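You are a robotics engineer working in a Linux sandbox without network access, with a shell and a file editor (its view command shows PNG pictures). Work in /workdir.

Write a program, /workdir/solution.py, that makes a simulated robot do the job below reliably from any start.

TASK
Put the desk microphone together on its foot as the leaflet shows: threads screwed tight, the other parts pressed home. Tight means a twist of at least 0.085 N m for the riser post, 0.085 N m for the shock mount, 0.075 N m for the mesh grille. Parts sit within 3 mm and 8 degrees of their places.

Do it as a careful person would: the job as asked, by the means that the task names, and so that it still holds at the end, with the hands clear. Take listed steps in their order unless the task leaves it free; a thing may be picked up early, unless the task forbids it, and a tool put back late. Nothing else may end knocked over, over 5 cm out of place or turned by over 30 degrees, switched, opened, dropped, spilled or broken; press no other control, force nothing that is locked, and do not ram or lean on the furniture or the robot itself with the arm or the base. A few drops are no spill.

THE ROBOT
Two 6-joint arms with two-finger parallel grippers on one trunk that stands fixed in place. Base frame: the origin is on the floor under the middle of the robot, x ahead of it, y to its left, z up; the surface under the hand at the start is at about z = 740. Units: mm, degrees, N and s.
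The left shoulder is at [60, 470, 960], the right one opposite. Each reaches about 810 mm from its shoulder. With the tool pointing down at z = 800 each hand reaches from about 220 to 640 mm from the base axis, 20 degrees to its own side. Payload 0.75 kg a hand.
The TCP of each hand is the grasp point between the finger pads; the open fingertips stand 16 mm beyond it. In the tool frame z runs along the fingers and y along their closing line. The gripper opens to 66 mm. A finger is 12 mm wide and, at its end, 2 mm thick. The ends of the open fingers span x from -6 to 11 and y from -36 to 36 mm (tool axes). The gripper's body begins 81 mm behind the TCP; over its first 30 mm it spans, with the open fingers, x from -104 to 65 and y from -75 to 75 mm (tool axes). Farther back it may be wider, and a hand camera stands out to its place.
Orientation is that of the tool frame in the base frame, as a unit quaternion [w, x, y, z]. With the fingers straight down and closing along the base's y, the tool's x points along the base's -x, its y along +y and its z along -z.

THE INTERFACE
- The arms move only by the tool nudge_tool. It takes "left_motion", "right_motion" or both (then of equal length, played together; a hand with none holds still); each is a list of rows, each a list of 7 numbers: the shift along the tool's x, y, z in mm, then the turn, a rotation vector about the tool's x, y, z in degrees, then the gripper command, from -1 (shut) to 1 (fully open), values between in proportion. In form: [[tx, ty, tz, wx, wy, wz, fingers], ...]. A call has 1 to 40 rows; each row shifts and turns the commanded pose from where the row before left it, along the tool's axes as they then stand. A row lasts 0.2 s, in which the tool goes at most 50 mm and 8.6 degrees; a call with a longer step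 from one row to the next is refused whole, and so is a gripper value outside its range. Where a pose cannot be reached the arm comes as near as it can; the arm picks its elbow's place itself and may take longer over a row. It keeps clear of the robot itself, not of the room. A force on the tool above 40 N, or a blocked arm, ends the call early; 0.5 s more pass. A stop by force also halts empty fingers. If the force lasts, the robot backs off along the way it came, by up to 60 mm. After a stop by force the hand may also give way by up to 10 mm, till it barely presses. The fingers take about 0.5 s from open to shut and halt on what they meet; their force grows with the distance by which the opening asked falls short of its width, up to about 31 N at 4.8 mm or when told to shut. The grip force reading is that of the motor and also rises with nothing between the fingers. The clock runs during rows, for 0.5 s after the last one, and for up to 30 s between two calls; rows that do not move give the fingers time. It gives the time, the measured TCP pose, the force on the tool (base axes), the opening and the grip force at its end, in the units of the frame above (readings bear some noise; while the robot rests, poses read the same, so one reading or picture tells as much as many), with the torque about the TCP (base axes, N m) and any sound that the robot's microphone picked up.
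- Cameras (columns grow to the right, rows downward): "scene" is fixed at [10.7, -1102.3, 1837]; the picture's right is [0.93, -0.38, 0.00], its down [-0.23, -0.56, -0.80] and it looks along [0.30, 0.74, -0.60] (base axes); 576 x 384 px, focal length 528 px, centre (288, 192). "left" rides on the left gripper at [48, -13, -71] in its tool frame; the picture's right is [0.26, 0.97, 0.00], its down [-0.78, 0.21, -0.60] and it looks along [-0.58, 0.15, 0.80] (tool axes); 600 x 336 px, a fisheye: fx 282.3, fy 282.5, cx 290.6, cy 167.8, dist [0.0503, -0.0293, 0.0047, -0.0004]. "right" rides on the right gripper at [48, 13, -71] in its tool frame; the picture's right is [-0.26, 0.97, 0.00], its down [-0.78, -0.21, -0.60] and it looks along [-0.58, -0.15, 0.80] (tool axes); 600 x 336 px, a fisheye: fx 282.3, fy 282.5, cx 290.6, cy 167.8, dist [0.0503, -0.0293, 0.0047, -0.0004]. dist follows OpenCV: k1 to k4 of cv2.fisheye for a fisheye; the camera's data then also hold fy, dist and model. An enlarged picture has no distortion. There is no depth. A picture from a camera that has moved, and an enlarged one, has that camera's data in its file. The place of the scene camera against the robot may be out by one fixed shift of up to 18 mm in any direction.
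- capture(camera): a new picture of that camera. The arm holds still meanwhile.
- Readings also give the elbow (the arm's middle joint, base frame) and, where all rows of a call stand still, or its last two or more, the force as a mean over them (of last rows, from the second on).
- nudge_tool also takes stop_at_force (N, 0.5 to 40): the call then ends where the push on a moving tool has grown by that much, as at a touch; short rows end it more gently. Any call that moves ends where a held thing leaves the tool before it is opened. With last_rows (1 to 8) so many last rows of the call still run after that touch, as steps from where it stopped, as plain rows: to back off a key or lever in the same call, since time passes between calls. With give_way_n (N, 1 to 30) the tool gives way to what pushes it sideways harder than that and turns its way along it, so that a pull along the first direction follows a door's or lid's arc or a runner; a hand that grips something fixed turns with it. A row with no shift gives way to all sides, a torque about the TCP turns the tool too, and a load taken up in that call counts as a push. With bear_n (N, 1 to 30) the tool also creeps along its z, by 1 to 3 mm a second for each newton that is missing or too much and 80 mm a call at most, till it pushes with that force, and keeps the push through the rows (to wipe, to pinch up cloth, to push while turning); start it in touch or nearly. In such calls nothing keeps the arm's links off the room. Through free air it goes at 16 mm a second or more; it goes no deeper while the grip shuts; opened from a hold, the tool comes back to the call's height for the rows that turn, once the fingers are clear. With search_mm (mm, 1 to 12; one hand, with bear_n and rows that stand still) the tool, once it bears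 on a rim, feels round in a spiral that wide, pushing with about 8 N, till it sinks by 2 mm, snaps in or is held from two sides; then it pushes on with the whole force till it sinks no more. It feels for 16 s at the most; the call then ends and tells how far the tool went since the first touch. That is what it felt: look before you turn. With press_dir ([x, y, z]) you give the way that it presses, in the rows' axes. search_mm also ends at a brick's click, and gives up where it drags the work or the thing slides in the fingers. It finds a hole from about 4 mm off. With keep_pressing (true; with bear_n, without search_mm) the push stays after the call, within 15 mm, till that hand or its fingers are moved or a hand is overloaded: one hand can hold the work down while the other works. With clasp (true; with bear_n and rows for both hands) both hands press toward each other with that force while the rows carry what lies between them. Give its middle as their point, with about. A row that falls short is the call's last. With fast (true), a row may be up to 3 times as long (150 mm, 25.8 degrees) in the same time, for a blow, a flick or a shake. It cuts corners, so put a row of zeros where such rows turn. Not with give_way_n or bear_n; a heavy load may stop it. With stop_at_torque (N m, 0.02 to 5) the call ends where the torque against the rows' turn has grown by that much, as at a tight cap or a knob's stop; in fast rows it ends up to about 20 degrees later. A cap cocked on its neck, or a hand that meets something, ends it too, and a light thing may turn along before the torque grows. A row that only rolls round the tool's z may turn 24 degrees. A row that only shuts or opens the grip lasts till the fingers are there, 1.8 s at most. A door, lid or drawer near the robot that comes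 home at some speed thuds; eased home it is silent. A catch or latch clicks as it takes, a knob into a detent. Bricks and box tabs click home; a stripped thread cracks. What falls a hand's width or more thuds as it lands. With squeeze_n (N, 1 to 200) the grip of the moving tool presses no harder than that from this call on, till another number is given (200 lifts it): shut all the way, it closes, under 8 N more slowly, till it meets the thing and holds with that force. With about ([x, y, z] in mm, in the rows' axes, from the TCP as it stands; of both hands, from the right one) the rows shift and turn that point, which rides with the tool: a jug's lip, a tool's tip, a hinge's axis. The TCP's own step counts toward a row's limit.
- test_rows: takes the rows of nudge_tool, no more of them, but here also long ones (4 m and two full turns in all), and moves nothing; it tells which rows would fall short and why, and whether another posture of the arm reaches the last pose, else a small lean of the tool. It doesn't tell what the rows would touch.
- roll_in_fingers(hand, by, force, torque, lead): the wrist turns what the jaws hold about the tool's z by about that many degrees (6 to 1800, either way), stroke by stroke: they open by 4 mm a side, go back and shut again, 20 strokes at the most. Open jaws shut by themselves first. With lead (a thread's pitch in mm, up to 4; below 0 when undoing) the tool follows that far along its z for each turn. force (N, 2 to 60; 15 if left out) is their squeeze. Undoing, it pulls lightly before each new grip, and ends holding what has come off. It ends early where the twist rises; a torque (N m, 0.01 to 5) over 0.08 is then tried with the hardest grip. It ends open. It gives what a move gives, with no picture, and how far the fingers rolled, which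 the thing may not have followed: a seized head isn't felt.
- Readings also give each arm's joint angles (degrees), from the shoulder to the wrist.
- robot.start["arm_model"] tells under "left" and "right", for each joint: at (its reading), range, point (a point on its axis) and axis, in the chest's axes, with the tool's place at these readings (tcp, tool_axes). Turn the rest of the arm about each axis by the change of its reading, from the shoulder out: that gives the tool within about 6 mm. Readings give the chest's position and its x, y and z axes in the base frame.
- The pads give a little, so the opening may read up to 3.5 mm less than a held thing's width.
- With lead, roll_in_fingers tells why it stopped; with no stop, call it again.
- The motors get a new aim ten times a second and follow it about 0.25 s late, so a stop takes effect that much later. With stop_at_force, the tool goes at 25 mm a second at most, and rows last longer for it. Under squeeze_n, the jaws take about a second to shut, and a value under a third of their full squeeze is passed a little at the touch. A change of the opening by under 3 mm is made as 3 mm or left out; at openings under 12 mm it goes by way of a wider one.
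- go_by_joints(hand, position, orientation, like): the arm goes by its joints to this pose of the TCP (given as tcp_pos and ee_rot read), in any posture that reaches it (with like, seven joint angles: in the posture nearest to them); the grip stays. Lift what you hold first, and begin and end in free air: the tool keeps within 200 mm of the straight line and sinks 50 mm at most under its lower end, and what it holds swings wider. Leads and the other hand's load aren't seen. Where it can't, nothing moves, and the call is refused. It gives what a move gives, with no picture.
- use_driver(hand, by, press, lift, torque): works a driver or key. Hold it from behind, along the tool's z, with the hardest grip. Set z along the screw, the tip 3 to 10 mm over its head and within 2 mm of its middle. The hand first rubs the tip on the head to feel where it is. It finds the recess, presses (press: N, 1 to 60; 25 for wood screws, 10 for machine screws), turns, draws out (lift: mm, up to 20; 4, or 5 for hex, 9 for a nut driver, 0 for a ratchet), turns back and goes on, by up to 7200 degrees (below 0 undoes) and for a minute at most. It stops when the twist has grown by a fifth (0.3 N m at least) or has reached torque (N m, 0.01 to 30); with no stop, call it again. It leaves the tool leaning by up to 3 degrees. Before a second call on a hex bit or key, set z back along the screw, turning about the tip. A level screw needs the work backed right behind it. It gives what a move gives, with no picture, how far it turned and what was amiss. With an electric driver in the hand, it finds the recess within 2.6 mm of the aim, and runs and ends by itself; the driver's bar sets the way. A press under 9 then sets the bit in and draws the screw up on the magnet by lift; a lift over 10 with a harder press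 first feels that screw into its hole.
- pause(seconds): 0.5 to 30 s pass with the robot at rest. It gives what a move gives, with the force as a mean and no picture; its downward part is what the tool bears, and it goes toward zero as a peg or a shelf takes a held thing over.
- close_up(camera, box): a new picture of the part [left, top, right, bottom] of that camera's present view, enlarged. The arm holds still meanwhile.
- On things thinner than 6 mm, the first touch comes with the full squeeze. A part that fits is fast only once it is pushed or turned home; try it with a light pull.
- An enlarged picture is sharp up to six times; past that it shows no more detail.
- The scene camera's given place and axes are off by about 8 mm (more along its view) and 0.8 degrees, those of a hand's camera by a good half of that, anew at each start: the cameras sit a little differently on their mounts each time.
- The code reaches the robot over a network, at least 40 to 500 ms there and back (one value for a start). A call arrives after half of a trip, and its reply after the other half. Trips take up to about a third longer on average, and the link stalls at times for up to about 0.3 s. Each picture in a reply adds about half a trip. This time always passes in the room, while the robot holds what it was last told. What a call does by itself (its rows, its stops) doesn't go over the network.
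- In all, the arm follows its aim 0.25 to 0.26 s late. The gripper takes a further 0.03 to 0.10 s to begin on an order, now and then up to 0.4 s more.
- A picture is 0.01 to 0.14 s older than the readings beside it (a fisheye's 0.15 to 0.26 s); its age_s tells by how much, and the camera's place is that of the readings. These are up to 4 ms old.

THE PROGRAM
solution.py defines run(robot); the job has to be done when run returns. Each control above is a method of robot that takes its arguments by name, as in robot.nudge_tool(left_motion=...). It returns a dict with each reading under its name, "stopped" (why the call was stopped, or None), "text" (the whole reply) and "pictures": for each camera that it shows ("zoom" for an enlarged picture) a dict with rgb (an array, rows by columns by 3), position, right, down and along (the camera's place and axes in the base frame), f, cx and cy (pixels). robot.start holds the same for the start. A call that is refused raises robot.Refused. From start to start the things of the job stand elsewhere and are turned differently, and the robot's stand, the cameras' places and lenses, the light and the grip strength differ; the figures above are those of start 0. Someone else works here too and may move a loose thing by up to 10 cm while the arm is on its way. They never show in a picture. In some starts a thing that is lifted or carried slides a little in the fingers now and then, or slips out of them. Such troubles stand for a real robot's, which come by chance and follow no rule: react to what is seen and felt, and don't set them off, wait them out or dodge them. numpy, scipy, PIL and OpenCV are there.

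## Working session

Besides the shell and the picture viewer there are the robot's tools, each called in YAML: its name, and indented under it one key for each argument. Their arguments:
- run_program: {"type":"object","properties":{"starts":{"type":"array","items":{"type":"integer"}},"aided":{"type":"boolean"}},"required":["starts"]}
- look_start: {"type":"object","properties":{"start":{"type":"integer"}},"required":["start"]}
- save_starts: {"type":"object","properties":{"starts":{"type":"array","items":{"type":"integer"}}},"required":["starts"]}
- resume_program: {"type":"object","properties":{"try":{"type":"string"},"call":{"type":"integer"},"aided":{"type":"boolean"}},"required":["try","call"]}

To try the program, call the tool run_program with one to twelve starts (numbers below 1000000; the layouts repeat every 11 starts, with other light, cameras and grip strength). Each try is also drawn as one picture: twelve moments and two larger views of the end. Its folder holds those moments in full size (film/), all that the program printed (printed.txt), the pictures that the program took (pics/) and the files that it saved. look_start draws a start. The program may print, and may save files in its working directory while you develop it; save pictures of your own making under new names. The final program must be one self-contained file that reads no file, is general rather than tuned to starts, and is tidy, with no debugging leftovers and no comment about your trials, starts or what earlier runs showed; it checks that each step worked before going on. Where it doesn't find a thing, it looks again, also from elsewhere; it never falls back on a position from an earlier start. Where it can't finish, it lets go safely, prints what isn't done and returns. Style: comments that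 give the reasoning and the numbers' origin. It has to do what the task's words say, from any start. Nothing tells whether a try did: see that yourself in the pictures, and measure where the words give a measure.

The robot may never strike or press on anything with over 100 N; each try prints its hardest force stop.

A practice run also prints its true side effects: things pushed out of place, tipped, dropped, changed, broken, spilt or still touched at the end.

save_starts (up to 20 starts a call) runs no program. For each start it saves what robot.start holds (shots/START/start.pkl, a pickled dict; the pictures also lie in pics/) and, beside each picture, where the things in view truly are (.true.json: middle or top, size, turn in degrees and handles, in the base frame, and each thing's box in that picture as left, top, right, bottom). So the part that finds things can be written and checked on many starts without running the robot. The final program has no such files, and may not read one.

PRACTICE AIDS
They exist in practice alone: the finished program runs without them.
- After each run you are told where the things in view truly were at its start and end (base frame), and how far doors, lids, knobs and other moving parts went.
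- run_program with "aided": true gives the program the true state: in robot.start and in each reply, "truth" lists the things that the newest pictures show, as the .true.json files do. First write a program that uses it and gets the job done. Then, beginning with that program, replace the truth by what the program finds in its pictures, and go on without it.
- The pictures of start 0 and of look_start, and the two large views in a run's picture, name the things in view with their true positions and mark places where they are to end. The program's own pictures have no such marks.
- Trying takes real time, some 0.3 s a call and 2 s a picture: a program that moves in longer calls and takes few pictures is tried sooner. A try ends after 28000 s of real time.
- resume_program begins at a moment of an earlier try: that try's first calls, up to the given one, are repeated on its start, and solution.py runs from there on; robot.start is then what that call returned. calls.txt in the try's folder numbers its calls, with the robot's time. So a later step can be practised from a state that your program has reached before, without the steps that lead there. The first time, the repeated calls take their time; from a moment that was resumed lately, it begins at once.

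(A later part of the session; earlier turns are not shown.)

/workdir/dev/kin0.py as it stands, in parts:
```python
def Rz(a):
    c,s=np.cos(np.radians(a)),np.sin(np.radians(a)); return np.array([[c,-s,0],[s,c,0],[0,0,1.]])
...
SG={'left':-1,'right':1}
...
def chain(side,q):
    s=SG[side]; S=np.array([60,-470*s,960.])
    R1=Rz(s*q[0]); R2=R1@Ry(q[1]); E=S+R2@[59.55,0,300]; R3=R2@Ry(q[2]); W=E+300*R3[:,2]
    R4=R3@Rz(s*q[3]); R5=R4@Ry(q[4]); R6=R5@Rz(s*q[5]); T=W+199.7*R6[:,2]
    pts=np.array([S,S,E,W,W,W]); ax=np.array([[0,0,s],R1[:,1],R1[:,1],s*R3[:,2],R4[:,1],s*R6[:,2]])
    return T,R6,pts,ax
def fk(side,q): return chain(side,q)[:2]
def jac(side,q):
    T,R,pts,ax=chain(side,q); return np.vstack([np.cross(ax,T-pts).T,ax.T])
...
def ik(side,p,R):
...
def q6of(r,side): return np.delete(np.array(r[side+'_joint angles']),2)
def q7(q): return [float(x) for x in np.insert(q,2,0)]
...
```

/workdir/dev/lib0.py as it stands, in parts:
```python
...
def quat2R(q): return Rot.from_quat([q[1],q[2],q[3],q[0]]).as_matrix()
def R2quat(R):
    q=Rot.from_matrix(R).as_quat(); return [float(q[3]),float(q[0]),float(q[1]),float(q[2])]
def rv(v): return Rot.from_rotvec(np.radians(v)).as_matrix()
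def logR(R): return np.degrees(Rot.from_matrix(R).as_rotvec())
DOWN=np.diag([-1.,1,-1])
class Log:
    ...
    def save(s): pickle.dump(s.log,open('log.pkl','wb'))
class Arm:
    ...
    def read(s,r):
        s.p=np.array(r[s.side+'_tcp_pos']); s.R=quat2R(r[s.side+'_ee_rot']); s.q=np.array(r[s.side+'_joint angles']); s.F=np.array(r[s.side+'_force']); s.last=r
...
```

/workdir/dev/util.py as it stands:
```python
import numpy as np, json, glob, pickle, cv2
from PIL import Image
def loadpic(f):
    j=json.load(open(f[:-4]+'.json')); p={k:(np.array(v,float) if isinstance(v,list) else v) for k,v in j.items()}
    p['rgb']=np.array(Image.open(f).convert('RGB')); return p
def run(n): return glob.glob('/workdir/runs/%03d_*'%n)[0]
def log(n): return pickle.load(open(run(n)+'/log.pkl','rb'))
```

View /workdir/m.png

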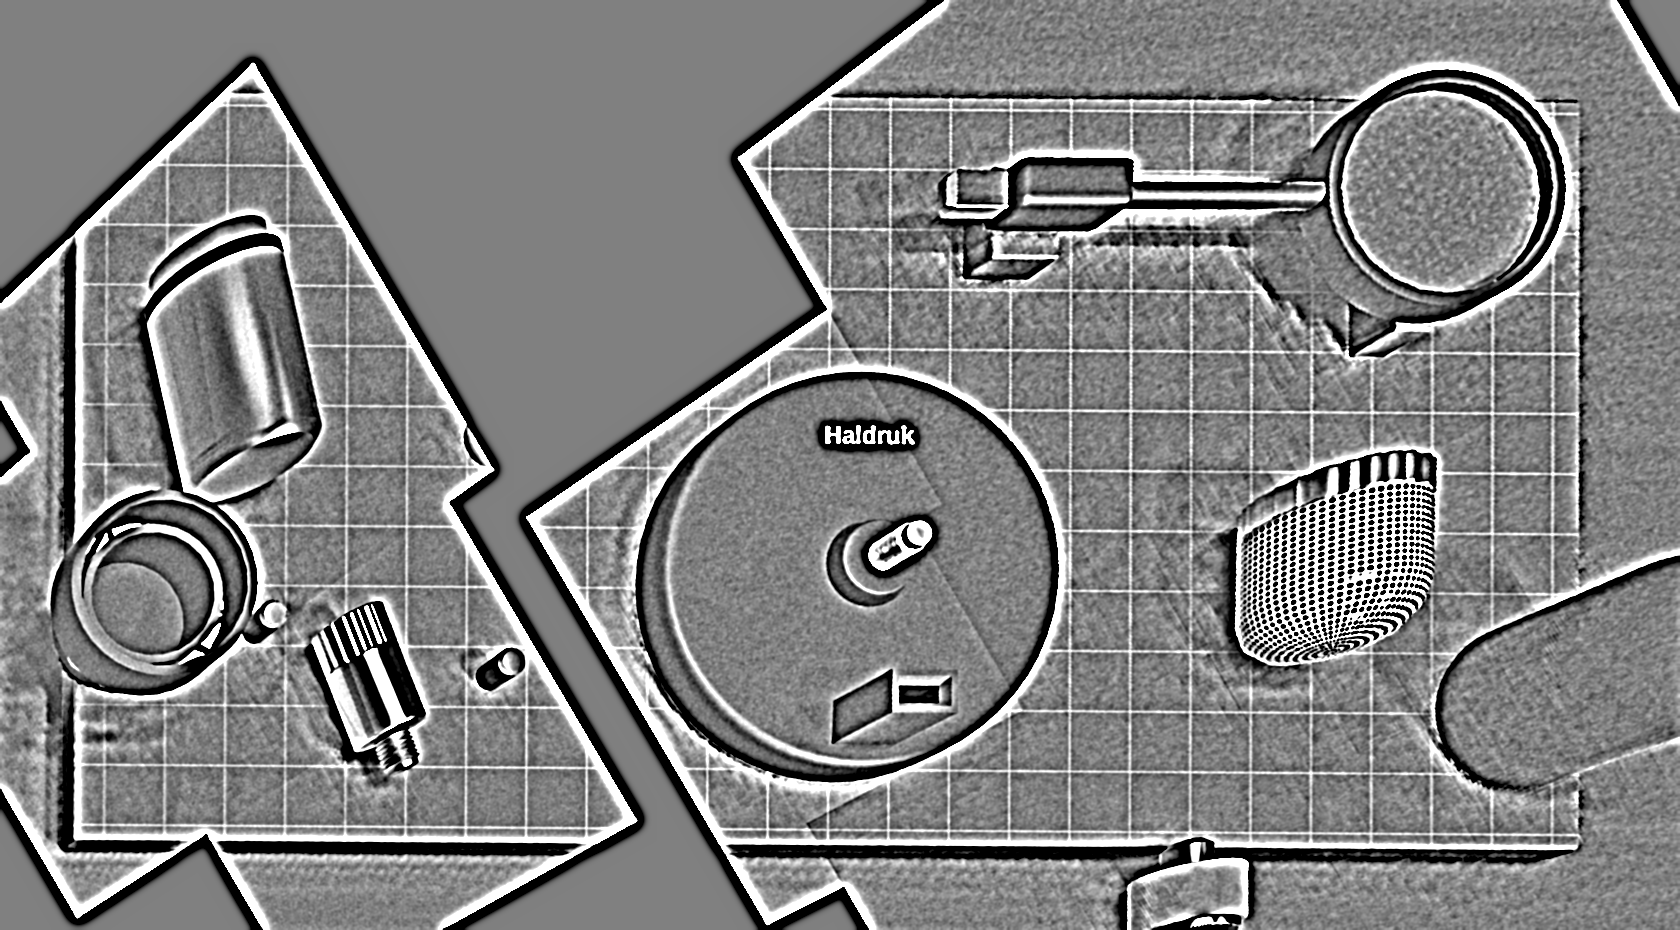

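```bash
cd /workdir; cat > dev/grid0.py <<'E'
import cv2
from scipy import ndimage as ndi
class View:
    def __init__(s,pic,R=None,t=None):
        s.rgb=pic['rgb']; s.f=pic['f']; s.c=np.array([pic['cx'],pic['cy']])-.5
        M=np.stack([pic['right'],pic['down'],pic['along']],1); u,_,v=np.linalg.svd(M)
        s.R=u@v if R is None else R; s.t=np.array(pic['position'],float) if t is None else t
        s.log=np.log(s.rgb.astype('f4')+8)
    def proj(s,P):
        C=(P-s.t)@s.R; z=np.maximum(C[...,2:],1e-3); return C[...,:2]/z*s.f+s.c
    def rays(s,uv): return np.concatenate([(uv-s.c)/s.f,np.ones(uv.shape[:-1]+(1,))],-1)
def ridge_points(v,B,yaw,res=.5,margin=30):
    # B board centre (top), yaw: board's short axis from x
    A=Rz(yaw); gx=np.arange(-125-margin,125+margin,res); gy=np.arange(-250-margin,250+margin,res)
    X,Y=np.meshgrid(gx,gy,indexing='ij'); P=B+X[...,None]*A[:,0]+Y[...,None]*A[:,1]
    uv=v.proj(P).astype('f4'); h,w=v.rgb.shape[:2]
    ok=(uv[...,0]>2)&(uv[...,0]<w-3)&(uv[...,1]>2)&(uv[...,1]<h-3)
    d=P-v.t; dist=np.linalg.norm(d,axis=-1); ok&=(v.f/dist*np.abs(d[...,2])/dist>.55)
    g=v.log.mean(-1); gs=cv2.GaussianBlur(g,(0,0),1.5)
    rough=np.hypot(cv2.Sobel(gs,-1,1,0),cv2.Sobel(gs,-1,0,1))/8
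    sm=cv2.GaussianBlur(v.log,(0,0),2)
    bad=(rough>.022)|(gs<np.log(60))|(sm[...,0]-sm[...,2]<.05)
    bad=cv2.dilate(bad.astype('u1'),np.ones((7,7),'u1'))
    o=cv2.remap(g,uv[...,0],uv[...,1],cv2.INTER_LINEAR); ok&=cv2.remap(bad,uv[...,0],uv[...,1],cv2.INTER_NEAREST)==0
    ok=cv2.erode(ok.astype('u1'),np.ones((7,7),'u1'))>0
    out=[]
    for fam in(0,1):
        sg=[1.3,1.3]; sg[1-fam]=5; r=-ndi.gaussian_filter(o,sg,order=[2*(fam==0),2*(fam==1)])
        a,b=np.roll(r,1,fam),np.roll(r,-1,fam)
        top=ndi.maximum_filter1d(r,21,fam)
        m=ok&(r>=top)&(r>.0012)
        sel=np.zeros_like(m); sel[(slice(None),slice(0,None,8)) if fam==0 else (slice(0,None,8),)]=1; m&=sel
        off=(a-b)[m]/(2*(a+b-2*r)[m]-1e-9)*res
        Q=P[m]+off[:,None]*A[:,fam]
        out.append((v.rays(v.proj(Q)),np.full(m.sum(),fam),r[m]))
    return [np.concatenate(x) for x in zip(*out)]
def on_board(R,t,rays,B,yaw):
    d=rays@R.T; return ((t+d*((B[2]-t[2])/d[:,2])[:,None]-B)@Rz(yaw))[:,:2]
def grid_fit(v,B,yaw,sig_deg=4,sig_mm=8):
    rays,fam,st=ridge_points(v,B,yaw); n=len(fam); idx=np.arange(n)
    if n<60: return None
    def pose(x): return rv(x[:3])@v.R, v.t+x[3:]
    def coords(x): return on_board(*pose(x),rays,B,yaw)[idx,fam]
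    xy=on_board(v.R,v.t,rays,B,yaw); w0=np.minimum(st,.004)/.004
    c0=coords(np.zeros(6)); ph=w0*np.exp(2j*np.pi*c0/20)
    seeds=xy[::max(1,n//150)]; W=np.exp(-((seeds[:,None]-xy)**2).sum(-1)/(2*22**2))
    S=np.stack([W[:,fam==k]@ph[fam==k] for k in(0,1)],1); q=np.abs(S).prod(1); best=None
    for trial in range(3):
        i=np.argmax(q); q=q*(np.linalg.norm(seeds-seeds[i],axis=1)>50)
        x=np.zeros(6); x[3:5]=-Rz(yaw)[:2,:2]@(np.angle(S[i])*20/2/np.pi); dist=np.linalg.norm(xy-seeds[i],axis=1)
        x0=x.copy(); Pi=np.diag(1/np.array([sig_deg]*3+[30,30,sig_mm])**2)
        for rad,tol in[(25,3),(30,2),(40,2),(55,1.5),(75,1.5),(100,1.5),(140,1.2),(200,1.),(300,1.),(600,.7),(600,.5),(600,.5)]:
            for it in range(2):
                c=coords(x); J=np.stack([(coords(x+e*.01)-c)/.01 for e in np.eye(6)],1); r=(c+10)%20-10
                w=w0*(dist<rad)*np.maximum(0,1-(r/tol/1.5)**2)**2/.3**2
                H=J.T@(J*w[:,None])+Pi; x=x-np.linalg.solve(H,J.T@(w*r)+Pi@(x-x0))
        inl=np.abs(r)<.5
        if best is None or inl.sum()>best[0]: best=(inl.sum(),x,H,inl,r)
        if inl.mean()>.6: break
    k,x,H,inl,r=best
    return dict(R=pose(x)[0],t=pose(x)[1],x=x,H=H,n=n,inl=k,rms=np.sqrt((r[inl]**2).mean()),rays=rays[inl],fam=fam[inl])
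def outline_shift(v,R,t,B,yaw,rng=3):
    # which whole number of grid cells: board is greyer than wood
    A=Rz(yaw); sm=cv2.GaussianBlur(v.log,(0,0),1.5); ch=sm[...,0]-sm[...,2]; h,w=ch.shape; lum=sm.mean(-1)
    pts=[];nr=[]
    for ax,half,other in((0,125,250),(1,250,125)):
        for sg in(-1,1):
            for a in np.arange(-other+3,other,6.):
                p=np.zeros(3); p[ax]=sg*half; p[1-ax]=a; pts.append(p); nr.append(np.eye(3)[ax]*sg)
    pts=np.array(pts);nr=np.array(nr); sc={}
    for i in range(-rng,rng+1):
        for j in range(-rng,rng+1):
            vals=[]
            for o in(-3,3):
                C=(B+(pts+o*nr)@A.T-(t+A@[20*i,20*j,0]))@R; uv=C[:,:2]/np.maximum(C[:,2:],1)*v.f+v.c
                ok=(uv[:,0]>0)&(uv[:,0]<w-1)&(uv[:,1]>0)&(uv[:,1]<h-1); u=np.clip(uv,0,[w-1,h-1]).astype(int)
                vals.append((ch[u[:,1],u[:,0]],ok&(lum[u[:,1],u[:,0]]>np.log(60))))
            d=vals[1][0]-vals[0][0]; sc[i,j]=((d>.1)&(d<.7)&vals[0][1]&vals[1][1]).sum()
    o=sorted(sc,key=lambda k:-sc[k]+.01*(k[0]**2+k[1]**2)); return o[0],sc[o[0]],sc[o[1]]
E
cat > /tmp/a.py <<'E'
import sys; sys.path.insert(0,'/workdir/dev')
from util import *
exec(open('dev/lib0.py').read()+open('dev/kin0.py').read()+open('dev/grid0.py').read())
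np.set_printoptions(suppress=True,linewidth=200)
for d in sorted(glob.glob('runs/005*')):
    L=pickle.load(open(d+'/log.pkl','rb')); fs=sorted(glob.glob(d+'/pics/*zoom.png'))
    b=[t for t in L[0][2]['truth'] if 'board' in t['name']][0]; B=np.array(b['centre']); B[2]=748; yaw=b['yaw']+90
    k=0; out=[]
    for i,(n,kw,r) in enumerate(L):
        if n!='close_up': continue
        pic=loadpic(fs[k]); k+=1; v=View(pic); side=kw['camera']; q=q6of(L[i-1][2],side)
        t0=time.time(); g=grid_fit(v,B,yaw)
        if g is None: print('none'); continue
        sh,s1,s2=outline_shift(v,g['R'],g['t'],B,yaw); g['t']=g['t']+Rz(yaw)@[20*sh[0],20*sh[1],0]
        Rt=quat2R(L[i-1][2][side+'_ee_rot'])
        if 'start10' in d and k%2: print(side,q,g['n'],g['inl'],'%.2f'%g['rms'],sh,s1,s2,'rot',(Rt.T@g['x'][:3]).round(1),'t',(g['t']-v.t).round(1),'sd',np.sqrt(np.diag(np.linalg.inv(g['H']))).round(2)[[0,1,3,5]],'%.1f'%(time.time()-t0))
        out.append(dict(g,side=side,q=q,R0=v.R,t0=v.t,read=L[i-1][2],cmd=L[i-2][1],s1=s1,s2=s2,B=B,yaw=yaw,file=fs[k-1]))
    pickle.dump(out,open(d+'/grid.pkl','wb'))
E
python3 /tmp/a.py
```

```text
left [38.5 40.  60.3 -0.4 84.1 -6. ] 1921 741 0.15 (-1, 0) 100 91 rot [ 4.4  1.3 -5. ] t [-2.7  5.4  9.6] sd [0.02 0.03 0.11 0.13] 0.4
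left [42.6 36.2 73.2  3.4 63.1 27.2] 1845 671 0.16 (-1, 1) 106 95 rot [ 2.5  3.4 -6.6] t [ 0.   1.7 11.1] sd [0.02 0.02 0.07 0.1 ] 0.4
left [47.1 36.7 70.  -6.1 54.8 60.7] 1710 749 0.13 (-1, 0) 81 73 rot [-0.2  4.1 -7.2] t [2.6 1.8 9.6] sd [0.02 0.02 0.08 0.09] 0.3
left [ 51.7  51.7  41.  -12.3  85.9  86.4] 1290 424 0.14 (-1, 0) 57 46 rot [-1.9  5.  -4.9] t [4.8 0.4 7.8] sd [0.04 0.03 0.13 0.17] 0.3
left [ 33.9  58.2  36.3  20.5  62.6 134.7] 1760 758 0.09 (0, 0) 78 72 rot [-4.2  2.1 -6.5] t [15.7 12.1 10.3] sd [0.01 0.03 0.11 0.05] 0.3
left [30.1 37.4 66.4 29.9 64.4 31.7] 2085 953 0.13 (0, 0) 121 94 rot [ 2.5  3.4 -6.3] t [ 6.   5.1 17.7] sd [0.01 0.03 0.12 0.09] 0.4
left [ 15.7  35.4  78.4  27.2  60.7 -65.9] 1094 366 0.21 (1, -1) 88 88 rot [ 2.4 -3.  -6.6] t [-2.2  8.8  6.9] sd [0.02 0.02 0.19 0.13] 0.3
left [ 23.7  40.8  62.   14.1  80.4 -73.4] 1147 410 0.17 (0, 0) 122 108 rot [ 2.2 -3.9 -5.2] t [-1.1 12.4  5.9] sd [0.03 0.03 0.16 0.13] 0.3
left [  39.5   38.9   68.    -2.6   43.4 -126. ] 1719 683 0.14 (0, 0) 102 98 rot [-0.9 -3.  -7.9] t [ 8.3 21.4 -1.1] sd [0.02 0.02 0.08 0.1 ] 0.4
left [  45.3   28.2   86.6  -25.4   33.8 -157.8] 2132 924 0.10 (-1, 1) 75 57 rot [-1.8 -2.3 -8.4] t [15.5 19.8  3.7] sd [0.02 0.03 0.13 0.06] 0.3
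left [ 57.5  44.6  73.5 -47.3  70.3 -72.5] 1500 602 0.12 (0, 1) 57 48 rot [ 3.  -3.5 -6.1] t [ 2.9 21.5  1.7] sd [0.03 0.02 0.08 0.09] 0.3
right [33.4 28.3 81.2 -0.1 72.8 -6.9] 1492 556 0.07 (0, 0) 101 91 rot [-1.2 -0.6  0.8] t [ 3.   2.7 -2.8] sd [0.02 0.03 0.1  0.14] 0.4
right [ 51.1  37.4  67.3 -25.   83.5 -20.8] 2400 999 0.09 (0, 0) 150 125 rot [-1.2 -0.7  0.6] t [ 1.9  3.4 -4.3] sd [0.01 0.01 0.06 0.06] 0.3
right [35.9 40.4 63.7 17.8 65.3  9.9] 1637 715 0.06 (0, 0) 101 100 rot [-1.2 -0.5  0.9] t [ 4.5  1.2 -1.2] sd [0.02 0.01 0.07 0.08] 0.3
right [37.7 39.8 69.   3.6 65.7 86.8] 1201 446 0.06 (0, 0) 46 33 rot [-0.5  1.1  0.9] t [ 1.6 -3.  -1.1] sd [0.03 0.04 0.13 0.12] 0.3
right [44.1 47.5 52.1  3.2 70.9 82.5] 1282 544 0.07 (0, 0) 75 50 rot [-0.6  1.   0.8] t [ 2.2 -2.7 -1.4] sd [0.01 0.03 0.12 0.09] 0.3
right [ 61.5  45.9  65.8 -35.1  75.6 103.7] 633 257 0.08 (0, 0) 46 32 rot [0.4 1.4 0.8] t [ 2.2 -2.1 -0.2] sd [0.04 0.04 0.16 0.22] 0.3
right [ 49.9  27.9  89.8 -25.9  43.4  56. ] 1084 577 0.05 (0, 0) 28 21 rot [-0.5  0.4  1.3] t [ 4.5  0.6 -0.2] sd [0.01 0.02 0.06 0.08] 0.3
right [  29.4   31.8   78.1  -11.3   45.3 -132.4] 1890 734 0.06 (0, 0) 99 92 rot [ 0.7 -0.4  1.3] t [-2.6  1.  -4. ] sd [0.02 0.02 0.11 0.08] 0.3
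right [  50.1   40.5   56.3  -17.6   61.9 -159.7] 1763 754 0.08 (0, 0) 62 62 rot [ 1.  -0.1  1. ] t [-2.3 -0.7 -4.6] sd [0.02 0.03 0.15 0.04] 0.4
right [ 47.3  53.4  34.5 -10.1  91.2 -53.7] 1634 681 0.08 (0, 0) 84 69 rot [-0.5 -1.3  0.5] t [ 0.5  3.7 -4.3] sd [0.02 0.02 0.1  0.08] 0.3
right [20.7 51.  43.3 29.4 99.3  3.2] 2052 814 0.09 (0, 0) 142 133 rot [-1.4 -0.7  0. ] t [ 2.3 -0.3 -3.1] sd [0.02 0.01 0.07 0.08] 0.3
```

```bash
cd /workdir; cat > /tmp/b.py <<'E'
import sys; sys.path.insert(0,'/workdir/dev')
from util import *
exec(open('dev/lib0.py').read()+open('dev/kin0.py').read()+open('dev/grid0.py').read())
from scipy.optimize import least_squares
np.set_printoptions(suppress=True,linewidth=200,precision=2)
def grav(side,q):
    T,R,pts,ax=chain(side,q); S,E,W=pts[0],pts[2],pts[3]
    ms=[(0.79,S+(E-S)*.7),(0.32,E+(W-E)*.35),(0.41,E+(W-E)*.87),(0.115,W+R[:,2]*45),(0.42,W+R@[-20,0,55]),(0.17,W+R[:,2]*135)]
    tau=np.zeros(6)
    for j in range(6):
        for k,(m,c) in enumerate(ms):
            if k>=[0,0,1,2,3,4][j]: tau[j]+=ax[j]@np.cross((c-pts[j])/1000,[0,0,-9.81*m])
    return tau
def exactq(side,r):
    q=q6of(r,side)
    for i in range(2):
        p,R=fk(side,q); J=jac(side,q)*np.pi/180; e=np.r_[r[side+'_tcp_pos']-p,np.radians(logR(quat2R(r[side+'_ee_rot'])@R.T))]
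        A=np.vstack([J[:3]/.06,J[3:]/np.radians(.05),np.eye(6)/.035]); b=np.r_[e[:3]/.06,e[3:]/np.radians(.05),(q6of(r,side)-q)/.035]
        q=q+np.linalg.lstsq(A,b,rcond=None)[0]
    return q
if __name__=='__main__':
  for d in sorted(glob.glob('runs/005*')):
    G=pickle.load(open(d+'/grid.pkl','rb'))
    for side in('left','right'):
        D=[g for g in G if g['side']==side and g['inl']>150]
        qs=[exactq(side,g['read']) for g in D]; taus=np.array([grav(side,q) for q in qs])
        p,R=fk(side,qs[0]); mt=np.mean([fk(side,q)[1].T@(g['t0']-fk(side,q)[0]) for q,g in zip(qs,D)],0); mR=Rot.from_matrix([fk(side,q)[1].T@g['R0'] for q,g in zip(qs,D)]).mean().as_matrix()
        dirs=np.array([np.sign(q-qp) for q,qp in zip(qs,[qs[0]]+qs[:-1])])
        for mode in range(4):
            def res(x,raw=False):
                o=[]
                for q,tau,g,dr in zip(qs,taus,D,dirs):
                    p,R=fk(side,q+x[:6]+(mode>0)*x[15:21]*tau+(mode>1)*x[21:27]*dr+(mode>2)*x[27:33]*np.tanh(tau/.02)); t=p+R@(mt+x[6:9]); C=R@mR@rv(x[9:12])
                    A=Rz(x[14]); t=g['B']+A@(t-g['B'])+[x[12],x[13],0]; C=A@C
                    e=g['t']-t; e[:2]=(e[:2]+10)%20-10 if np.abs(x).sum()>5 and WR else e[:2]
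                    o.append(np.r_[e,logR(g['R']@C.T)*5])
                if raw: return np.array(o)
                return np.r_[np.ravel(o),x[:6]/5,x[6:9]/5,x[9:12]/.5*.3,x[12:15]/.5*.3,x[15:]/3]
            WR=False; x=least_squares(res,np.zeros(33),loss='soft_l1').x; WR=True; x=least_squares(res,x,loss='soft_l1').x
            r=res(x,True); print(d[-7:],side,mode,'rms t',r[:,:3].std(0),'rot',r[:,3:].std(0)/5)
            if mode in(1,3):print('    off',x[:6],'mount',x[6:12],'brd',x[12:15],'\n    flex',x[15:21],'dir',x[21:27],'gsign',x[27:])
E
python3 /tmp/b.py
```

```text
start10 left 0 rms t [0.36 0.26 0.43] rot [0.04 0.05 0.03]
start10 left 1 rms t [0.36 0.26 0.42] rot [0.04 0.04 0.04]
    off [-1.83  0.15 -0.23  4.65  1.72  3.44] mount [ 5.91 -2.89 -5.2   0.07  0.53  0.17] brd [ 0.56 -0.45 -0.83] 
    flex [-0.   -0.01 -0.05 -0.18 -0.04  0.36] dir [0. 0. 0. 0. 0. 0.] gsign [0. 0. 0. 0. 0. 0.]
start10 left 2 rms t [0.35 0.26 0.41] rot [0.04 0.04 0.03]
start10 left 3 rms t [0.35 0.26 0.41] rot [0.04 0.04 0.03]
    off [-1.84  0.12 -0.28  4.65  1.72  3.43] mount [ 5.92 -2.88 -5.21  0.07  0.54  0.17] brd [ 0.59 -0.47 -0.83] 
    flex [-0.   -0.01  0.   -0.34 -0.09  0.18] dir [ 0.    0.01  0.02 -0.01 -0.01  0.01] gsign [ 0.    0.04 -0.1   0.03 -0.    0.  ]
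start10 right 0 rms t [0.1  0.13 0.2 ] rot [0.03 0.02 0.03]
start10 right 1 rms t [0.12 0.11 0.18] rot [0.03 0.02 0.03]
    off [-0.3   0.27 -0.8   1.26 -0.23 -0.26] mount [-4.11 -1.79  2.83 -0.04 -0.06  0.02] brd [-2.49 -1.6  -0.35] 
    flex [-0.   -0.    0.08  0.09 -0.01 -0.73] dir [0. 0. 0. 0. 0. 0.] gsign [0. 0. 0. 0. 0. 0.]
start10 right 2 rms t [0.12 0.11 0.17] rot [0.02 0.02 0.03]
start10 right 3 rms t [0.12 0.11 0.17] rot [0.02 0.02 0.03]
    off [-0.3   0.2  -0.6   1.27 -0.23 -0.26] mount [-4.11 -1.8   2.83 -0.04 -0.06  0.01] brd [-2.48 -1.59 -0.35] 
    flex [ 0.   -0.    0.09  0.21 -0.02 -0.  ] dir [-0.    0.    0.    0.   -0.    0.01] gsign [-0.    0.07 -0.21 -0.02  0.   -0.04]
_start3 left 0 rms t [0.32 0.35 0.3 ] rot [0.06 0.04 0.04]
_start3 left 1 rms t [0.33 0.32 0.26] rot [0.06 0.04 0.04]
    off [-1.26  0.26 -0.39  2.25  3.04  0.06] mount [ 4.27 -0.17 -7.47  0.21  0.19  0.05] brd [ 4.36 -1.48 -0.69] 
    flex [ 0.   -0.01 -0.04  0.07 -0.05  0.2 ] dir [0. 0. 0. 0. 0. 0.] gsign [0. 0. 0. 0. 0. 0.]
_start3 left 2 rms t [0.32 0.31 0.24] rot [0.06 0.04 0.04]
_start3 left 3 rms t [0.32 0.31 0.23] rot [0.06 0.04 0.04]
    off [-1.26  0.18 -0.34  2.26  3.03  0.05] mount [ 4.28 -0.16 -7.5   0.21  0.19  0.05] brd [ 4.38 -1.49 -0.69] 
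    flex [-0.   -0.01 -0.01  0.12  0.21  0.34] dir [-0.   -0.01  0.    0.01  0.02  0.01] gsign [ 0.    0.07 -0.12 -0.   -0.02 -0.  ]
_start3 right 0 rms t [0.36 0.15 0.13] rot [0.04 0.05 0.03]
_start3 right 1 rms t [0.34 0.14 0.11] rot [0.02 0.03 0.03]
    off [ 0.7  -0.12  0.32 -1.6  -0.77 -0.18] mount [ 3.12 -0.37 -0.14 -0.65  0.    0.1 ] brd [ 0.3   0.44 -0.24] 
    flex [-0.    0.01 -0.07  0.31  0.11  0.16] dir [0. 0. 0. 0. 0. 0.] gsign [0. 0. 0. 0. 0. 0.]
_start3 right 2 rms t [0.33 0.14 0.11] rot [0.02 0.03 0.03]
_start3 right 3 rms t [0.33 0.14 0.11] rot [0.02 0.03 0.03]
    off [ 0.7  -0.11  0.28 -1.6  -0.81 -0.18] mount [ 3.09 -0.38 -0.05 -0.65  0.    0.1 ] brd [ 0.29  0.42 -0.24] 
    flex [ 0.    0.02 -0.09  0.33  0.08 -0.12] dir [ 0.01  0.    0.01  0.01  0.01 -0.  ] gsign [-0.   -0.04  0.1   0.    0.06  0.02]
_start7 left 0 rms t [0.18 0.19 0.35] rot [0.03 0.04 0.04]
_start7 left 1 rms t [0.18 0.18 0.32] rot [0.03 0.03 0.04]
    off [ 0.47 -0.09  0.44 -1.19 -0.31 -2.29] mount [-0.69  3.58  0.84 -0.22  0.06  0.02] brd [-0.48  0.35  0.16] 
    flex [ 0.    0.02 -0.16  0.06 -0.01  0.14] dir [0. 0. 0. 0. 0. 0.] gsign [0. 0. 0. 0. 0. 0.]
_start7 left 2 rms t [0.17 0.18 0.32] rot [0.04 0.03 0.04]
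_start7 left 3 rms t [0.17 0.18 0.32] rot [0.03 0.03 0.04]
    off [ 0.47 -0.06  0.41 -1.19 -0.31 -2.28] mount [-0.69  3.58  0.88 -0.22  0.06  0.02] brd [-0.48  0.34  0.15] 
    flex [ 0.    0.02 -0.2   0.15  0.17 -0.2 ] dir [ 0.01  0.   -0.01  0.01  0.    0.01] gsign [-0.   -0.02  0.15 -0.01 -0.02  0.03]
_start7 right 0 rms t [0.31 0.35 0.54] rot [0.04 0.03 0.07]
_start7 right 1 rms t [0.32 0.32 0.52] rot [0.04 0.04 0.07]
    off [-0.91 -0.02 -0.76  3.18 -0.05 -0.12] mount [-1.91 -0.27  3.06  0.49  0.15  0.07] brd [-1.67 -2.11  0.23] 
    flex [-0.   -0.02  0.18 -0.01 -0.32 -0.13] dir [0. 0. 0. 0. 0. 0.] gsign [0. 0. 0. 0. 0. 0.]
_start7 right 2 rms t [0.27 0.33 0.51] rot [0.04 0.04 0.07]
_start7 right 3 rms t [0.27 0.33 0.5 ] rot [0.04 0.04 0.07]
    off [-0.92  0.04 -0.85  3.2  -0.06 -0.14] mount [-1.86 -0.28  2.98  0.5   0.14  0.06] brd [-1.62 -2.03  0.23] 
    flex [ 0.   -0.03  0.31  0.17 -0.46  0.13] dir [-0.01  0.01  0.03  0.   -0.02  0.  ] gsign [-0.    0.01 -0.3  -0.03  0.01 -0.01]
```

```bash
cd /workdir; cat > /tmp/c.py <<'E'
exec(open('/tmp/b.py').read().split("if __name__")[0])
for d in sorted(glob.glob('runs/005*')):
    G=pickle.load(open(d+'/grid.pkl','rb'))
    for side in('left','right'):
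        D=[g for g in G if g['side']==side and g['inl']>150]
        qs=[exactq(side,g['read']) for g in D]
        # use the picture's own camera pose for the reading
        mt=np.array([48,13*SG[side],-71.]); mt=np.mean([fk(side,q)[1].T@(g['t0']-fk(side,q)[0]) for q,g in zip(qs,D)],0); mR=Rot.from_matrix([fk(side,q)[1].T@g['R0'] for q,g in zip(qs,D)]).mean().as_matrix()
        if 'start10' in d: print(mt,mR)
        def cam(x,q):
            p,R=fk(side,q+x[:6]); t=p+R@(mt+x[6:9]); C=R@mR@rv(x[9:12]); A=Rz(x[14]); B=D[0]['B']
            return A@C,B+A@(t-B)+[x[12],x[13],x[20]]
        def res0(x):
            o=[]
            for q,g in zip(qs,D):
                C,t=cam(x,q); o.append(np.r_[g['t']-t,logR(g['R']@C.T)*5])
            return np.r_[np.ravel(o),x[:6]/5,x[6:9]/5,x[9:12]/.5*.3,x[12:15]/.5*.3,x[15:]*100]
        x=least_squares(res0,np.zeros(21),loss='cauchy').x
        for mode in range(4):
            def res(x,raw=False):
                o=[]
                for q,g in zip(qs,D):
                    C,t=cam(x,q); r=g['rays'][::4].copy(); r2=(r[:,:2]**2).sum(1)[:,None]
                    r[:,:2]=r[:,:2]*(1+x[15]/100+x[18]/100*r2)*[1,1+x[19]/100]+x[16:18]/100
                    c=on_board(C,t,r,g['B'],g['yaw'])[np.arange(len(r)),g['fam'][::4]]; o.append((c+10)%20-10)
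                if raw: return o
                return np.r_[np.concatenate(o)/.3,x[:6]/5,x[6:9]/5,x[9:12]/.5,x[12:15]/2,x[15]*(1 if mode>0 else 1e4),x[16:18]*(1 if mode>1 else 1e4),x[18:]*(1 if mode>2 else 1e4)]
            x=least_squares(res,x,loss='soft_l1',x_scale='jac').x; r=res(x,True)
            print(d[-7:],side,mode,'rms %.3f'%np.concatenate(r).std(),x[15:],x[:15] if mode==3 else '')
E
python3 /tmp/c.py
cat > /tmp/d.py <<'E'
exec(open('/tmp/b.py').read().split("if __name__")[0])
rows=[]
for d in sorted(glob.glob('runs/005*')):
    L=pickle.load(open(d+'/log.pkl','rb')); prev={}
    for i,(n,kw,r) in enumerate(L[:-1]):
        if n=='go_by_joints':
            side=kw['hand']; qc=np.delete(kw['like'],2)
            if L[i+1][0]=='pause' and side in prev:
                r2=L[i+1][2]; q=exactq(side,r2); J=jac(side,q); tau=J.T@np.r_[np.array(r2[side+'_mean force'])/1000,r2[side+'_ft_torque']]
                rows.append((d,side,q-qc,np.sign(qc-prev[side])*(np.abs(qc-prev[side])>3),grav(side,q),tau,exactq(side,r2)-exactq(side,r)))
            prev[side]=qc
for d in sorted(set(r[0] for r in rows)):
  for side in('left','right'):
    R=[r for r in rows if r[0]==d and r[1]==side]; e,s,g,tau,cr=[np.array([r[k] for r in R]) for k in(2,3,4,5,6)]
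    print(d,side,'creep',cr.std(0))
    for j in range(6):
        m=s[:,j]!=0; A=np.c_[s[m,j],g[m,j]]; c=np.linalg.lstsq(A,e[m,j],rcond=None)[0]
        A2=np.c_[e[:,j],g[:,j]]; c2=np.linalg.lstsq(A2,tau[:,j],rcond=None)[0]
        if side=='left' or '10' in d: print('  j',j+1,'lag,sag',c,'res %.2f'%(e[m,j]-A@c).std(),' tau=',c2,'res %.3f'%(tau[:,j]-A2@c2).std(),'g %.2f'%g[:,j].mean())
E
python3 /tmp/d.py
```

```text
[ 47.98 -12.71 -70.7 ] [[ 0.26 -0.78 -0.58]
 [ 0.97  0.21  0.15]
 [ 0.   -0.6   0.8 ]]
start10 left 0 rms 0.301 [ 0. -0.  0.  0. -0. -0.] 
start10 left 1 rms 0.298 [ 0.28 -0.    0.    0.   -0.   -0.  ] 
start10 left 2 rms 0.296 [ 0.42 -0.01  0.21  0.   -0.   -0.  ] 
start10 left 3 rms 0.291 [ 0.52  0.01  0.24  0.2  -0.15 -0.25] [-1.76 -0.05 -0.27  4.46  1.7   3.56  5.58 -2.68 -3.65  0.07  0.48  0.27  0.9  -0.78 -0.67]
[ 48.46  12.79 -71.7 ] [[-0.26 -0.78 -0.58]
 [ 0.97 -0.21 -0.15]
 [-0.   -0.6   0.8 ]]
start10 right 0 rms 0.138 [-0. -0. -0. -0. -0. -0.] 
start10 right 1 rms 0.138 [-0.06 -0.   -0.   -0.   -0.   -0.  ] 
start10 right 2 rms 0.136 [-0.16 -0.01 -0.15  0.   -0.   -0.  ] 
start10 right 3 rms 0.136 [-0.16 -0.   -0.15  0.02 -0.01 -0.11] [-0.29  0.31 -0.65  1.24 -0.17 -0.2  -3.99 -1.76  2.47 -0.09 -0.03 -0.02 -2.81 -1.87 -0.35]
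_start3 left 0 rms 0.394 [ 0. -0.  0.  0.  0. -0.] 
_start3 left 1 rms 0.393 [ 0.05 -0.    0.    0.    0.   -0.  ] 
_start3 left 2 rms 0.392 [ 0.09 -0.03  0.08  0.    0.   -0.  ] 
_start3 left 3 rms 0.389 [ 0.11 -0.06  0.13  0.18  0.01 -0.66] [-1.15  0.15 -0.52  2.07  3.12  0.14  4.54  0.22 -7.4   0.18  0.1   0.06  4.96 -1.82 -0.54]
_start3 right 0 rms 0.188 [ 0. -0. -0. -0.  0. -0.] 
_start3 right 1 rms 0.187 [ 0.15 -0.   -0.   -0.   -0.   -0.  ] 
_start3 right 2 rms 0.179 [ 0.04 -0.2  -0.19 -0.    0.   -0.  ] 
_start3 right 3 rms 0.170 [-0.1  -0.19 -0.18 -0.1   0.02 -0.76] [ 0.71 -0.01 -0.01 -1.64 -0.76 -0.18  3.1  -0.17 -0.57 -0.72  0.08  0.06 -0.03  0.01 -0.3 ]
_start7 left 0 rms 0.281 [-0. -0.  0. -0. -0.  0.] 
_start7 left 1 rms 0.280 [-0.16 -0.    0.   -0.   -0.    0.  ] 
_start7 left 2 rms 0.276 [-0.12 -0.12  0.2  -0.   -0.    0.  ] 
_start7 left 3 rms 0.271 [-0.09 -0.19  0.28 -0.27 -0.03  0.95] [ 0.41  0.17 -0.05 -1.08 -0.37 -2.2  -0.35  3.87  0.51 -0.09  0.07  0.05 -0.3   0.22  0.04]
_start7 right 0 rms 0.331 [ 0. -0.  0.  0. -0. -0.] 
_start7 right 1 rms 0.328 [ 0.35  0.    0.    0.   -0.   -0.  ] 
_start7 right 2 rms 0.323 [ 0.51  0.07  0.33 -0.   -0.   -0.  ] 
_start7 right 3 rms 0.307 [ 0.5   0.07  0.36 -0.03 -0.05 -1.52] [-0.83 -0.33 -0.2   2.92  0.01 -0.21 -2.47 -0.49  4.79  0.66  0.13  0.09 -2.02 -2.36 -0.04]
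runs/005_start10 left creep [0.05 0.14 0.22 0.14 0.13 0.15]
  j 1 lag,sag [-0.14  0.  ] res 0.05  tau= [1.37 0.  ] res 0.840 g 0.00
  j 2 lag,sag [-1.14  0.19] res 0.14  tau= [0.03 0.1 ] res 0.935 g 7.99
  j 3 lag,sag [-0.29  0.09] res 0.23  tau= [ 6.02 -0.48] res 1.746 g 3.37
  j 4 lag,sag [-0.19  1.15] res 0.19  tau= [ 0.15 -0.12] res 0.164 g 0.02
  j 5 lag,sag [-0.1  1.3] res 0.19  tau= [-1.82  3.59] res 2.125 g 0.09
  j 6 lag,sag [-0.21 -1.72] res 0.21  tau= [ 0.02 -0.3 ] res 0.046 g 0.01
runs/005_start10 right creep [0.04 0.17 0.3  0.16 0.17 0.14]
  j 1 lag,sag [-0.15  0.  ] res 0.07  tau= [0.79 0.  ] res 0.871 g 0.00
  j 2 lag,sag [-1.12  0.2 ] res 0.10  tau= [-0.29  0.14] res 1.037 g 7.96
  j 3 lag,sag [-0.32  0.09] res 0.25  tau= [ 5.41 -0.36] res 2.203 g 3.38
  j 4 lag,sag [-0.1   1.19] res 0.17  tau= [0.11 0.06] res 0.180 g 0.05
  j 5 lag,sag [-0.13 -0.89] res 0.22  tau= [1.99 7.92] res 2.322 g 0.07
  j 6 lag,sag [-0.23  2.7 ] res 0.17  tau= [0.1  0.47] res 0.027 g 0.01
runs/005_start3 left creep [0.08 0.1  0.23 0.2  0.17 0.18]
  j 1 lag,sag [-0.15  0.  ] res 0.05  tau= [1.78 0.  ] res 0.638 g 0.00
  j 2 lag,sag [-1.16  0.19] res 0.15  tau= [-0.2   0.07] res 1.233 g 6.99
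  j 3 lag,sag [-0.38  0.12] res 0.23  tau= [ 5.48 -0.72] res 2.190 g 3.22
  j 4 lag,sag [-0.08  1.31] res 0.11  tau= [ 0.34 -0.23] res 0.180 g 0.01
  j 5 lag,sag [-0.21  0.65] res 0.24  tau= [-1.84  2.41] res 2.230 g 0.04
  j 6 lag,sag [-0.28 -0.98] res 0.13  tau= [ 0.1  -0.69] res 0.035 g -0.00
runs/005_start3 right creep [0.03 0.07 0.2  0.19 0.23 0.16]
runs/005_start7 left creep [0.04 0.08 0.22 0.12 0.19 0.12]
  j 1 lag,sag [-0.13  0.  ] res 0.05  tau= [-0.36  0.  ] res 0.633 g 0.00
  j 2 lag,sag [-1.22  0.2 ] res 0.09  tau= [-0.38  0.14] res 1.180 g 7.93
  j 3 lag,sag [-0.38  0.1 ] res 0.17  tau= [ 7.16 -0.7 ] res 1.562 g 3.35
  j 4 lag,sag [-0.18  0.82] res 0.14  tau= [-0.46  0.38] res 0.154 g 0.03
  j 5 lag,sag [-0.2  -0.56] res 0.16  tau= [-3.    4.57] res 2.317 g 0.03
  j 6 lag,sag [-0.22  4.7 ] res 0.10  tau= [ 0.04 -0.16] res 0.033 g -0.01
runs/005_start7 right creep [0.02 0.08 0.19 0.16 0.22 0.15]
```

```bash
cd /workdir; cat > dev/e3.py <<'E'
def run(robot):
    robot=Log(robot)
    try:
        side='left'; st={}
        def goq(q):
            p,R=fk(side,q); st['q']=q; return robot.go_by_joints(hand=side,position=[float(x) for x in p],orientation=R2quat(R),like=q7(q))
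        def nq(qs,tag,**kw):
            rows=[]
            for q in qs:
                p0,R0=fk(side,st['q']); p,R=fk(side,q); rows.append([*map(float,R0.T@(p-p0)),*map(float,logR(R0.T@R)),-1.]); st['q']=q
            r=robot.nudge_tool(left_motion=rows,**kw); robot.log[-1][1]['tag']=(tag,q); return r
        q0=np.array([30,25,85,10,60,20.]); goq(q0-5); goq(q0); nq([q0],'still'); nq([q0]*5,'still')
        step=np.array([.07,.3,.15,.15,.15,.15])
        for i in range(14): nq([st['q']-step],'down')
        nq([st['q']]*5,'still');nq([st['q']]*15,'still')
        for i in range(14): nq([st['q']+step],'up')
        for k in range(3):
            nq([st['q']-1.5*i for i in range(1,5)],'fast down'); nq([st['q']],'still'); nq([st['q']]*5,'still')
            nq([st['q']+.5*i for i in range(1,13)]+[st['q']+6]*2,'slow up'); nq([st['q']],'still'); nq([st['q']]*5,'still')
        # contact with the table in front of the board
        q=ik(side,np.array([330,250,800.]),DOWN)[0]; goq(ik(side,np.array([330,250,900.]),DOWN)[0]); goq(q)
        for z in range(790,725,-5): nq([ik(side,np.array([330,250,z*1.]),DOWN)[0]]*3,'press %d'%z)
        for z in range(735,800,10): nq([ik(side,np.array([330,250,z*1.]),DOWN)[0]]*3,'rel %d'%z)
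        goq(ik(side,np.array([330,250,830.]),DOWN)[0])
        r=nq([ik(side,np.array([330,250,z*1.]),DOWN)[0] for z in range(825,720,-5)],'stop',stop_at_force=8); print(r['text'][:600])
        def raw(rows,tag,**kw):
            r=robot.nudge_tool(left_motion=rows,**kw); robot.log[-1][1]['tag']=(tag,None); print(tag,r['left_tcp_pos'],r['left_force'],r['stopped'],[l for l in r['text'].split('\n') if not l.startswith('left_')]); return r
        raw([[0,0,0,0,0,0,-1]]*3,'still'); raw([[0,0,-10,0,0,0,-1]]*8,'up80'); raw([[0,0,10,0,0,0,-1]]*6,'down60')
        raw([[0,0,0,0,0,0,-1]]*15,'bear',bear_n=10); raw([[0,0,0,0,0,0,-1]]*3,'still'); raw([[0,0,-10,0,0,0,-1]]*8,'up80');raw([[0,0,10,0,0,0,-1]]*6,'down60')
        raw([[0,0,0,0,0,0,-1]]*15,'bear25',bear_n=25); raw([[0,0,0,0,0,0,-1]]*3,'still'); raw([[0,0,-10,0,0,0,-1]]*8,'up80')
    finally: robot.save()
E
cat dev/lib0.py dev/kin0.py dev/e3.py > solution.py
```

```text
(no output)
```

run_program:
  starts: [3]

```text
start 3: the program ran to its end; ended at 113 s after 86 calls; force stops 2, the hardest at 47 N; side effects: none; picture: runs/006_start3/film.png
truly, at the start (base frame, mm): stand foot middle [426.0, 118.0, 764.0], turned -172.0 degrees; riser post middle [512.0, 345.0, 758.0], turned -1.0 degrees; shock mount middle [397.0, 320.0, 767.0], turned 151.0 degrees; microphone body middle [619.0, 302.0, 767.0], turned 151.0 degrees; microphone capsule middle [503.0, 244.0, 763.0], turned 85.0 degrees; mesh grille middle [334.0, 19.0, 760.0], turned -156.0 degrees; foam windscreen middle [505.0, -43.0, 778.0], turned 19.0 degrees; pop filter middle [591.0, 7.0, 765.0], turned -1.0 degrees; beige project board middle [515.0, 126.0, 750.0], turned -91.0 degrees
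truly, at the end (base frame, mm): stand foot middle [426.0, 118.0, 764.0], turned -172.0 degrees; riser post middle [512.0, 345.0, 758.0], turned -1.0 degrees; shock mount middle [397.0, 320.0, 767.0], turned 151.0 degrees; microphone body middle [619.0, 302.0, 767.0], turned 151.0 degrees; microphone capsule middle [503.0, 244.0, 763.0], turned 85.0 degrees; mesh grille middle [334.0, 19.0, 760.0], turned -156.0 degrees; foam windscreen middle [505.0, -43.0, 778.0], turned 19.0 degrees; pop filter middle [591.0, 7.0, 765.0], turned -1.0 degrees; beige project board middle [515.0, 126.0, 750.0], turned -91.0 degrees
-0.1, 104.6, 63.4]', 'right_elbow: [161.0, -268.1, 1166.1]', "left joints allow a turn about the tool's z of: [210.0, -130.0]", 'chest position: [0.0, -0.0, 959.9]', 'chest axes: [[1.0, 0.0, 0.0], [0.0, 1.0, 0.0], [0.0, 0.0, 1.0]]', 'stops so far: 1, the hardest at 47 N']
bear25 [334.4, 248.7, 755.8] [0.0, -0.5, 7.1] stopped in row 7 (left hand): the force on the tool passed its limit at 46 N (the readings are from after the stop); the commanded pose is now the measured one ['time_s: 109.3', 'right_tcp_pos: [290.0, -9.2, 1037.8]', 'right_ee_rot: [-0.002, -0.001, 1.0, -0.006]', 'right_force: [0.2, 0.4, 0.0]', 'right_mean force: [0.16, 0.37, -0.02]', 'right_ft_torque: [0.01, 0.0, -0.02]', 'right_gripper_width: 66.0', 'right_finger_force: 0.0', 'right_joint angles: [63.5, 36.5, 0.0, 39.7, -0.1, 104.6, 63.4]', 'right_elbow: [161.0, -268.1, 1166.1]', "left joints allow a turn about the tool's z of: [210.0, -130.0]", 'chest position: [-0.2, -0.1, 959.9]', 'chest axes: [[1.0, 0.0, 0.0002], [0.0, 1.0, 0.0001], [-0.0002, -0.0001, 1.0]]', 'stops so far: 2, the hardest at 47 N', 'stopped in row 7 (left hand): the force on the tool passed its limit at 46 N (the readings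 are from after the stop); the commanded pose is now the measured one']
still [334.4, 248.7, 755.9] [-0.4, -0.3, 3.8] None ['time_s: 110.5', 'right_tcp_pos: [290.0, -9.2, 1037.8]', 'right_ee_rot: [-0.002, -0.001, 1.0, -0.006]', 'right_force: [0.6, 0.9, 0.7]', 'right_mean force: [0.1, 0.67, 0.24]', 'right_ft_torque: [-0.01, 0.02, 0.03]', 'right_gripper_width: 66.0', 'right_finger_force: 0.0', 'right_joint angles: [63.5, 36.5, 0.0, 39.7, -0.1, 104.6, 63.4]', 'right_elbow: [161.0, -268.1, 1166.1]', "left joints allow a turn about the tool's z of: [210.0, -130.0]", 'chest position: [-0.1, -0.0, 959.9]', 'chest axes: [[1.0, 0.0, 0.0001], [0.0, 1.0, 0.0], [-0.0001, 0.0, 1.0]]', 'stops so far: 2, the hardest at 47 N']
up80 [328.3, 252.9, 826.1] [-0.7, 0.2, -6.8] None ['time_s: 112.7', 'right_tcp_pos: [290.0, -9.2, 1037.8]', 'right_ee_rot: [-0.002, -0.001, 1.0, -0.006]', 'right_force: [-0.6, -0.7, 0.5]', 'right_ft_torque: [-0.01, -0.02, 0.0]', 'right_gripper_width: 66.0', 'right_finger_force: 0.1', 'right_joint angles: [63.5, 36.5, 0.0, 39.7, -0.1, 104.6, 63.4]', 'right_elbow: [161.0, -268.1, 1166.1]', "left joints allow a turn about the tool's z of: [210.0, -130.0]", 'chest position: [0.0, -0.0, 959.9]', 'chest axes: [[1.0, 0.0, 0.0], [0.0, 1.0, 0.0], [0.0, 0.0, 1.0]]', 'stops so far: 2, the hardest at 47 N']
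```

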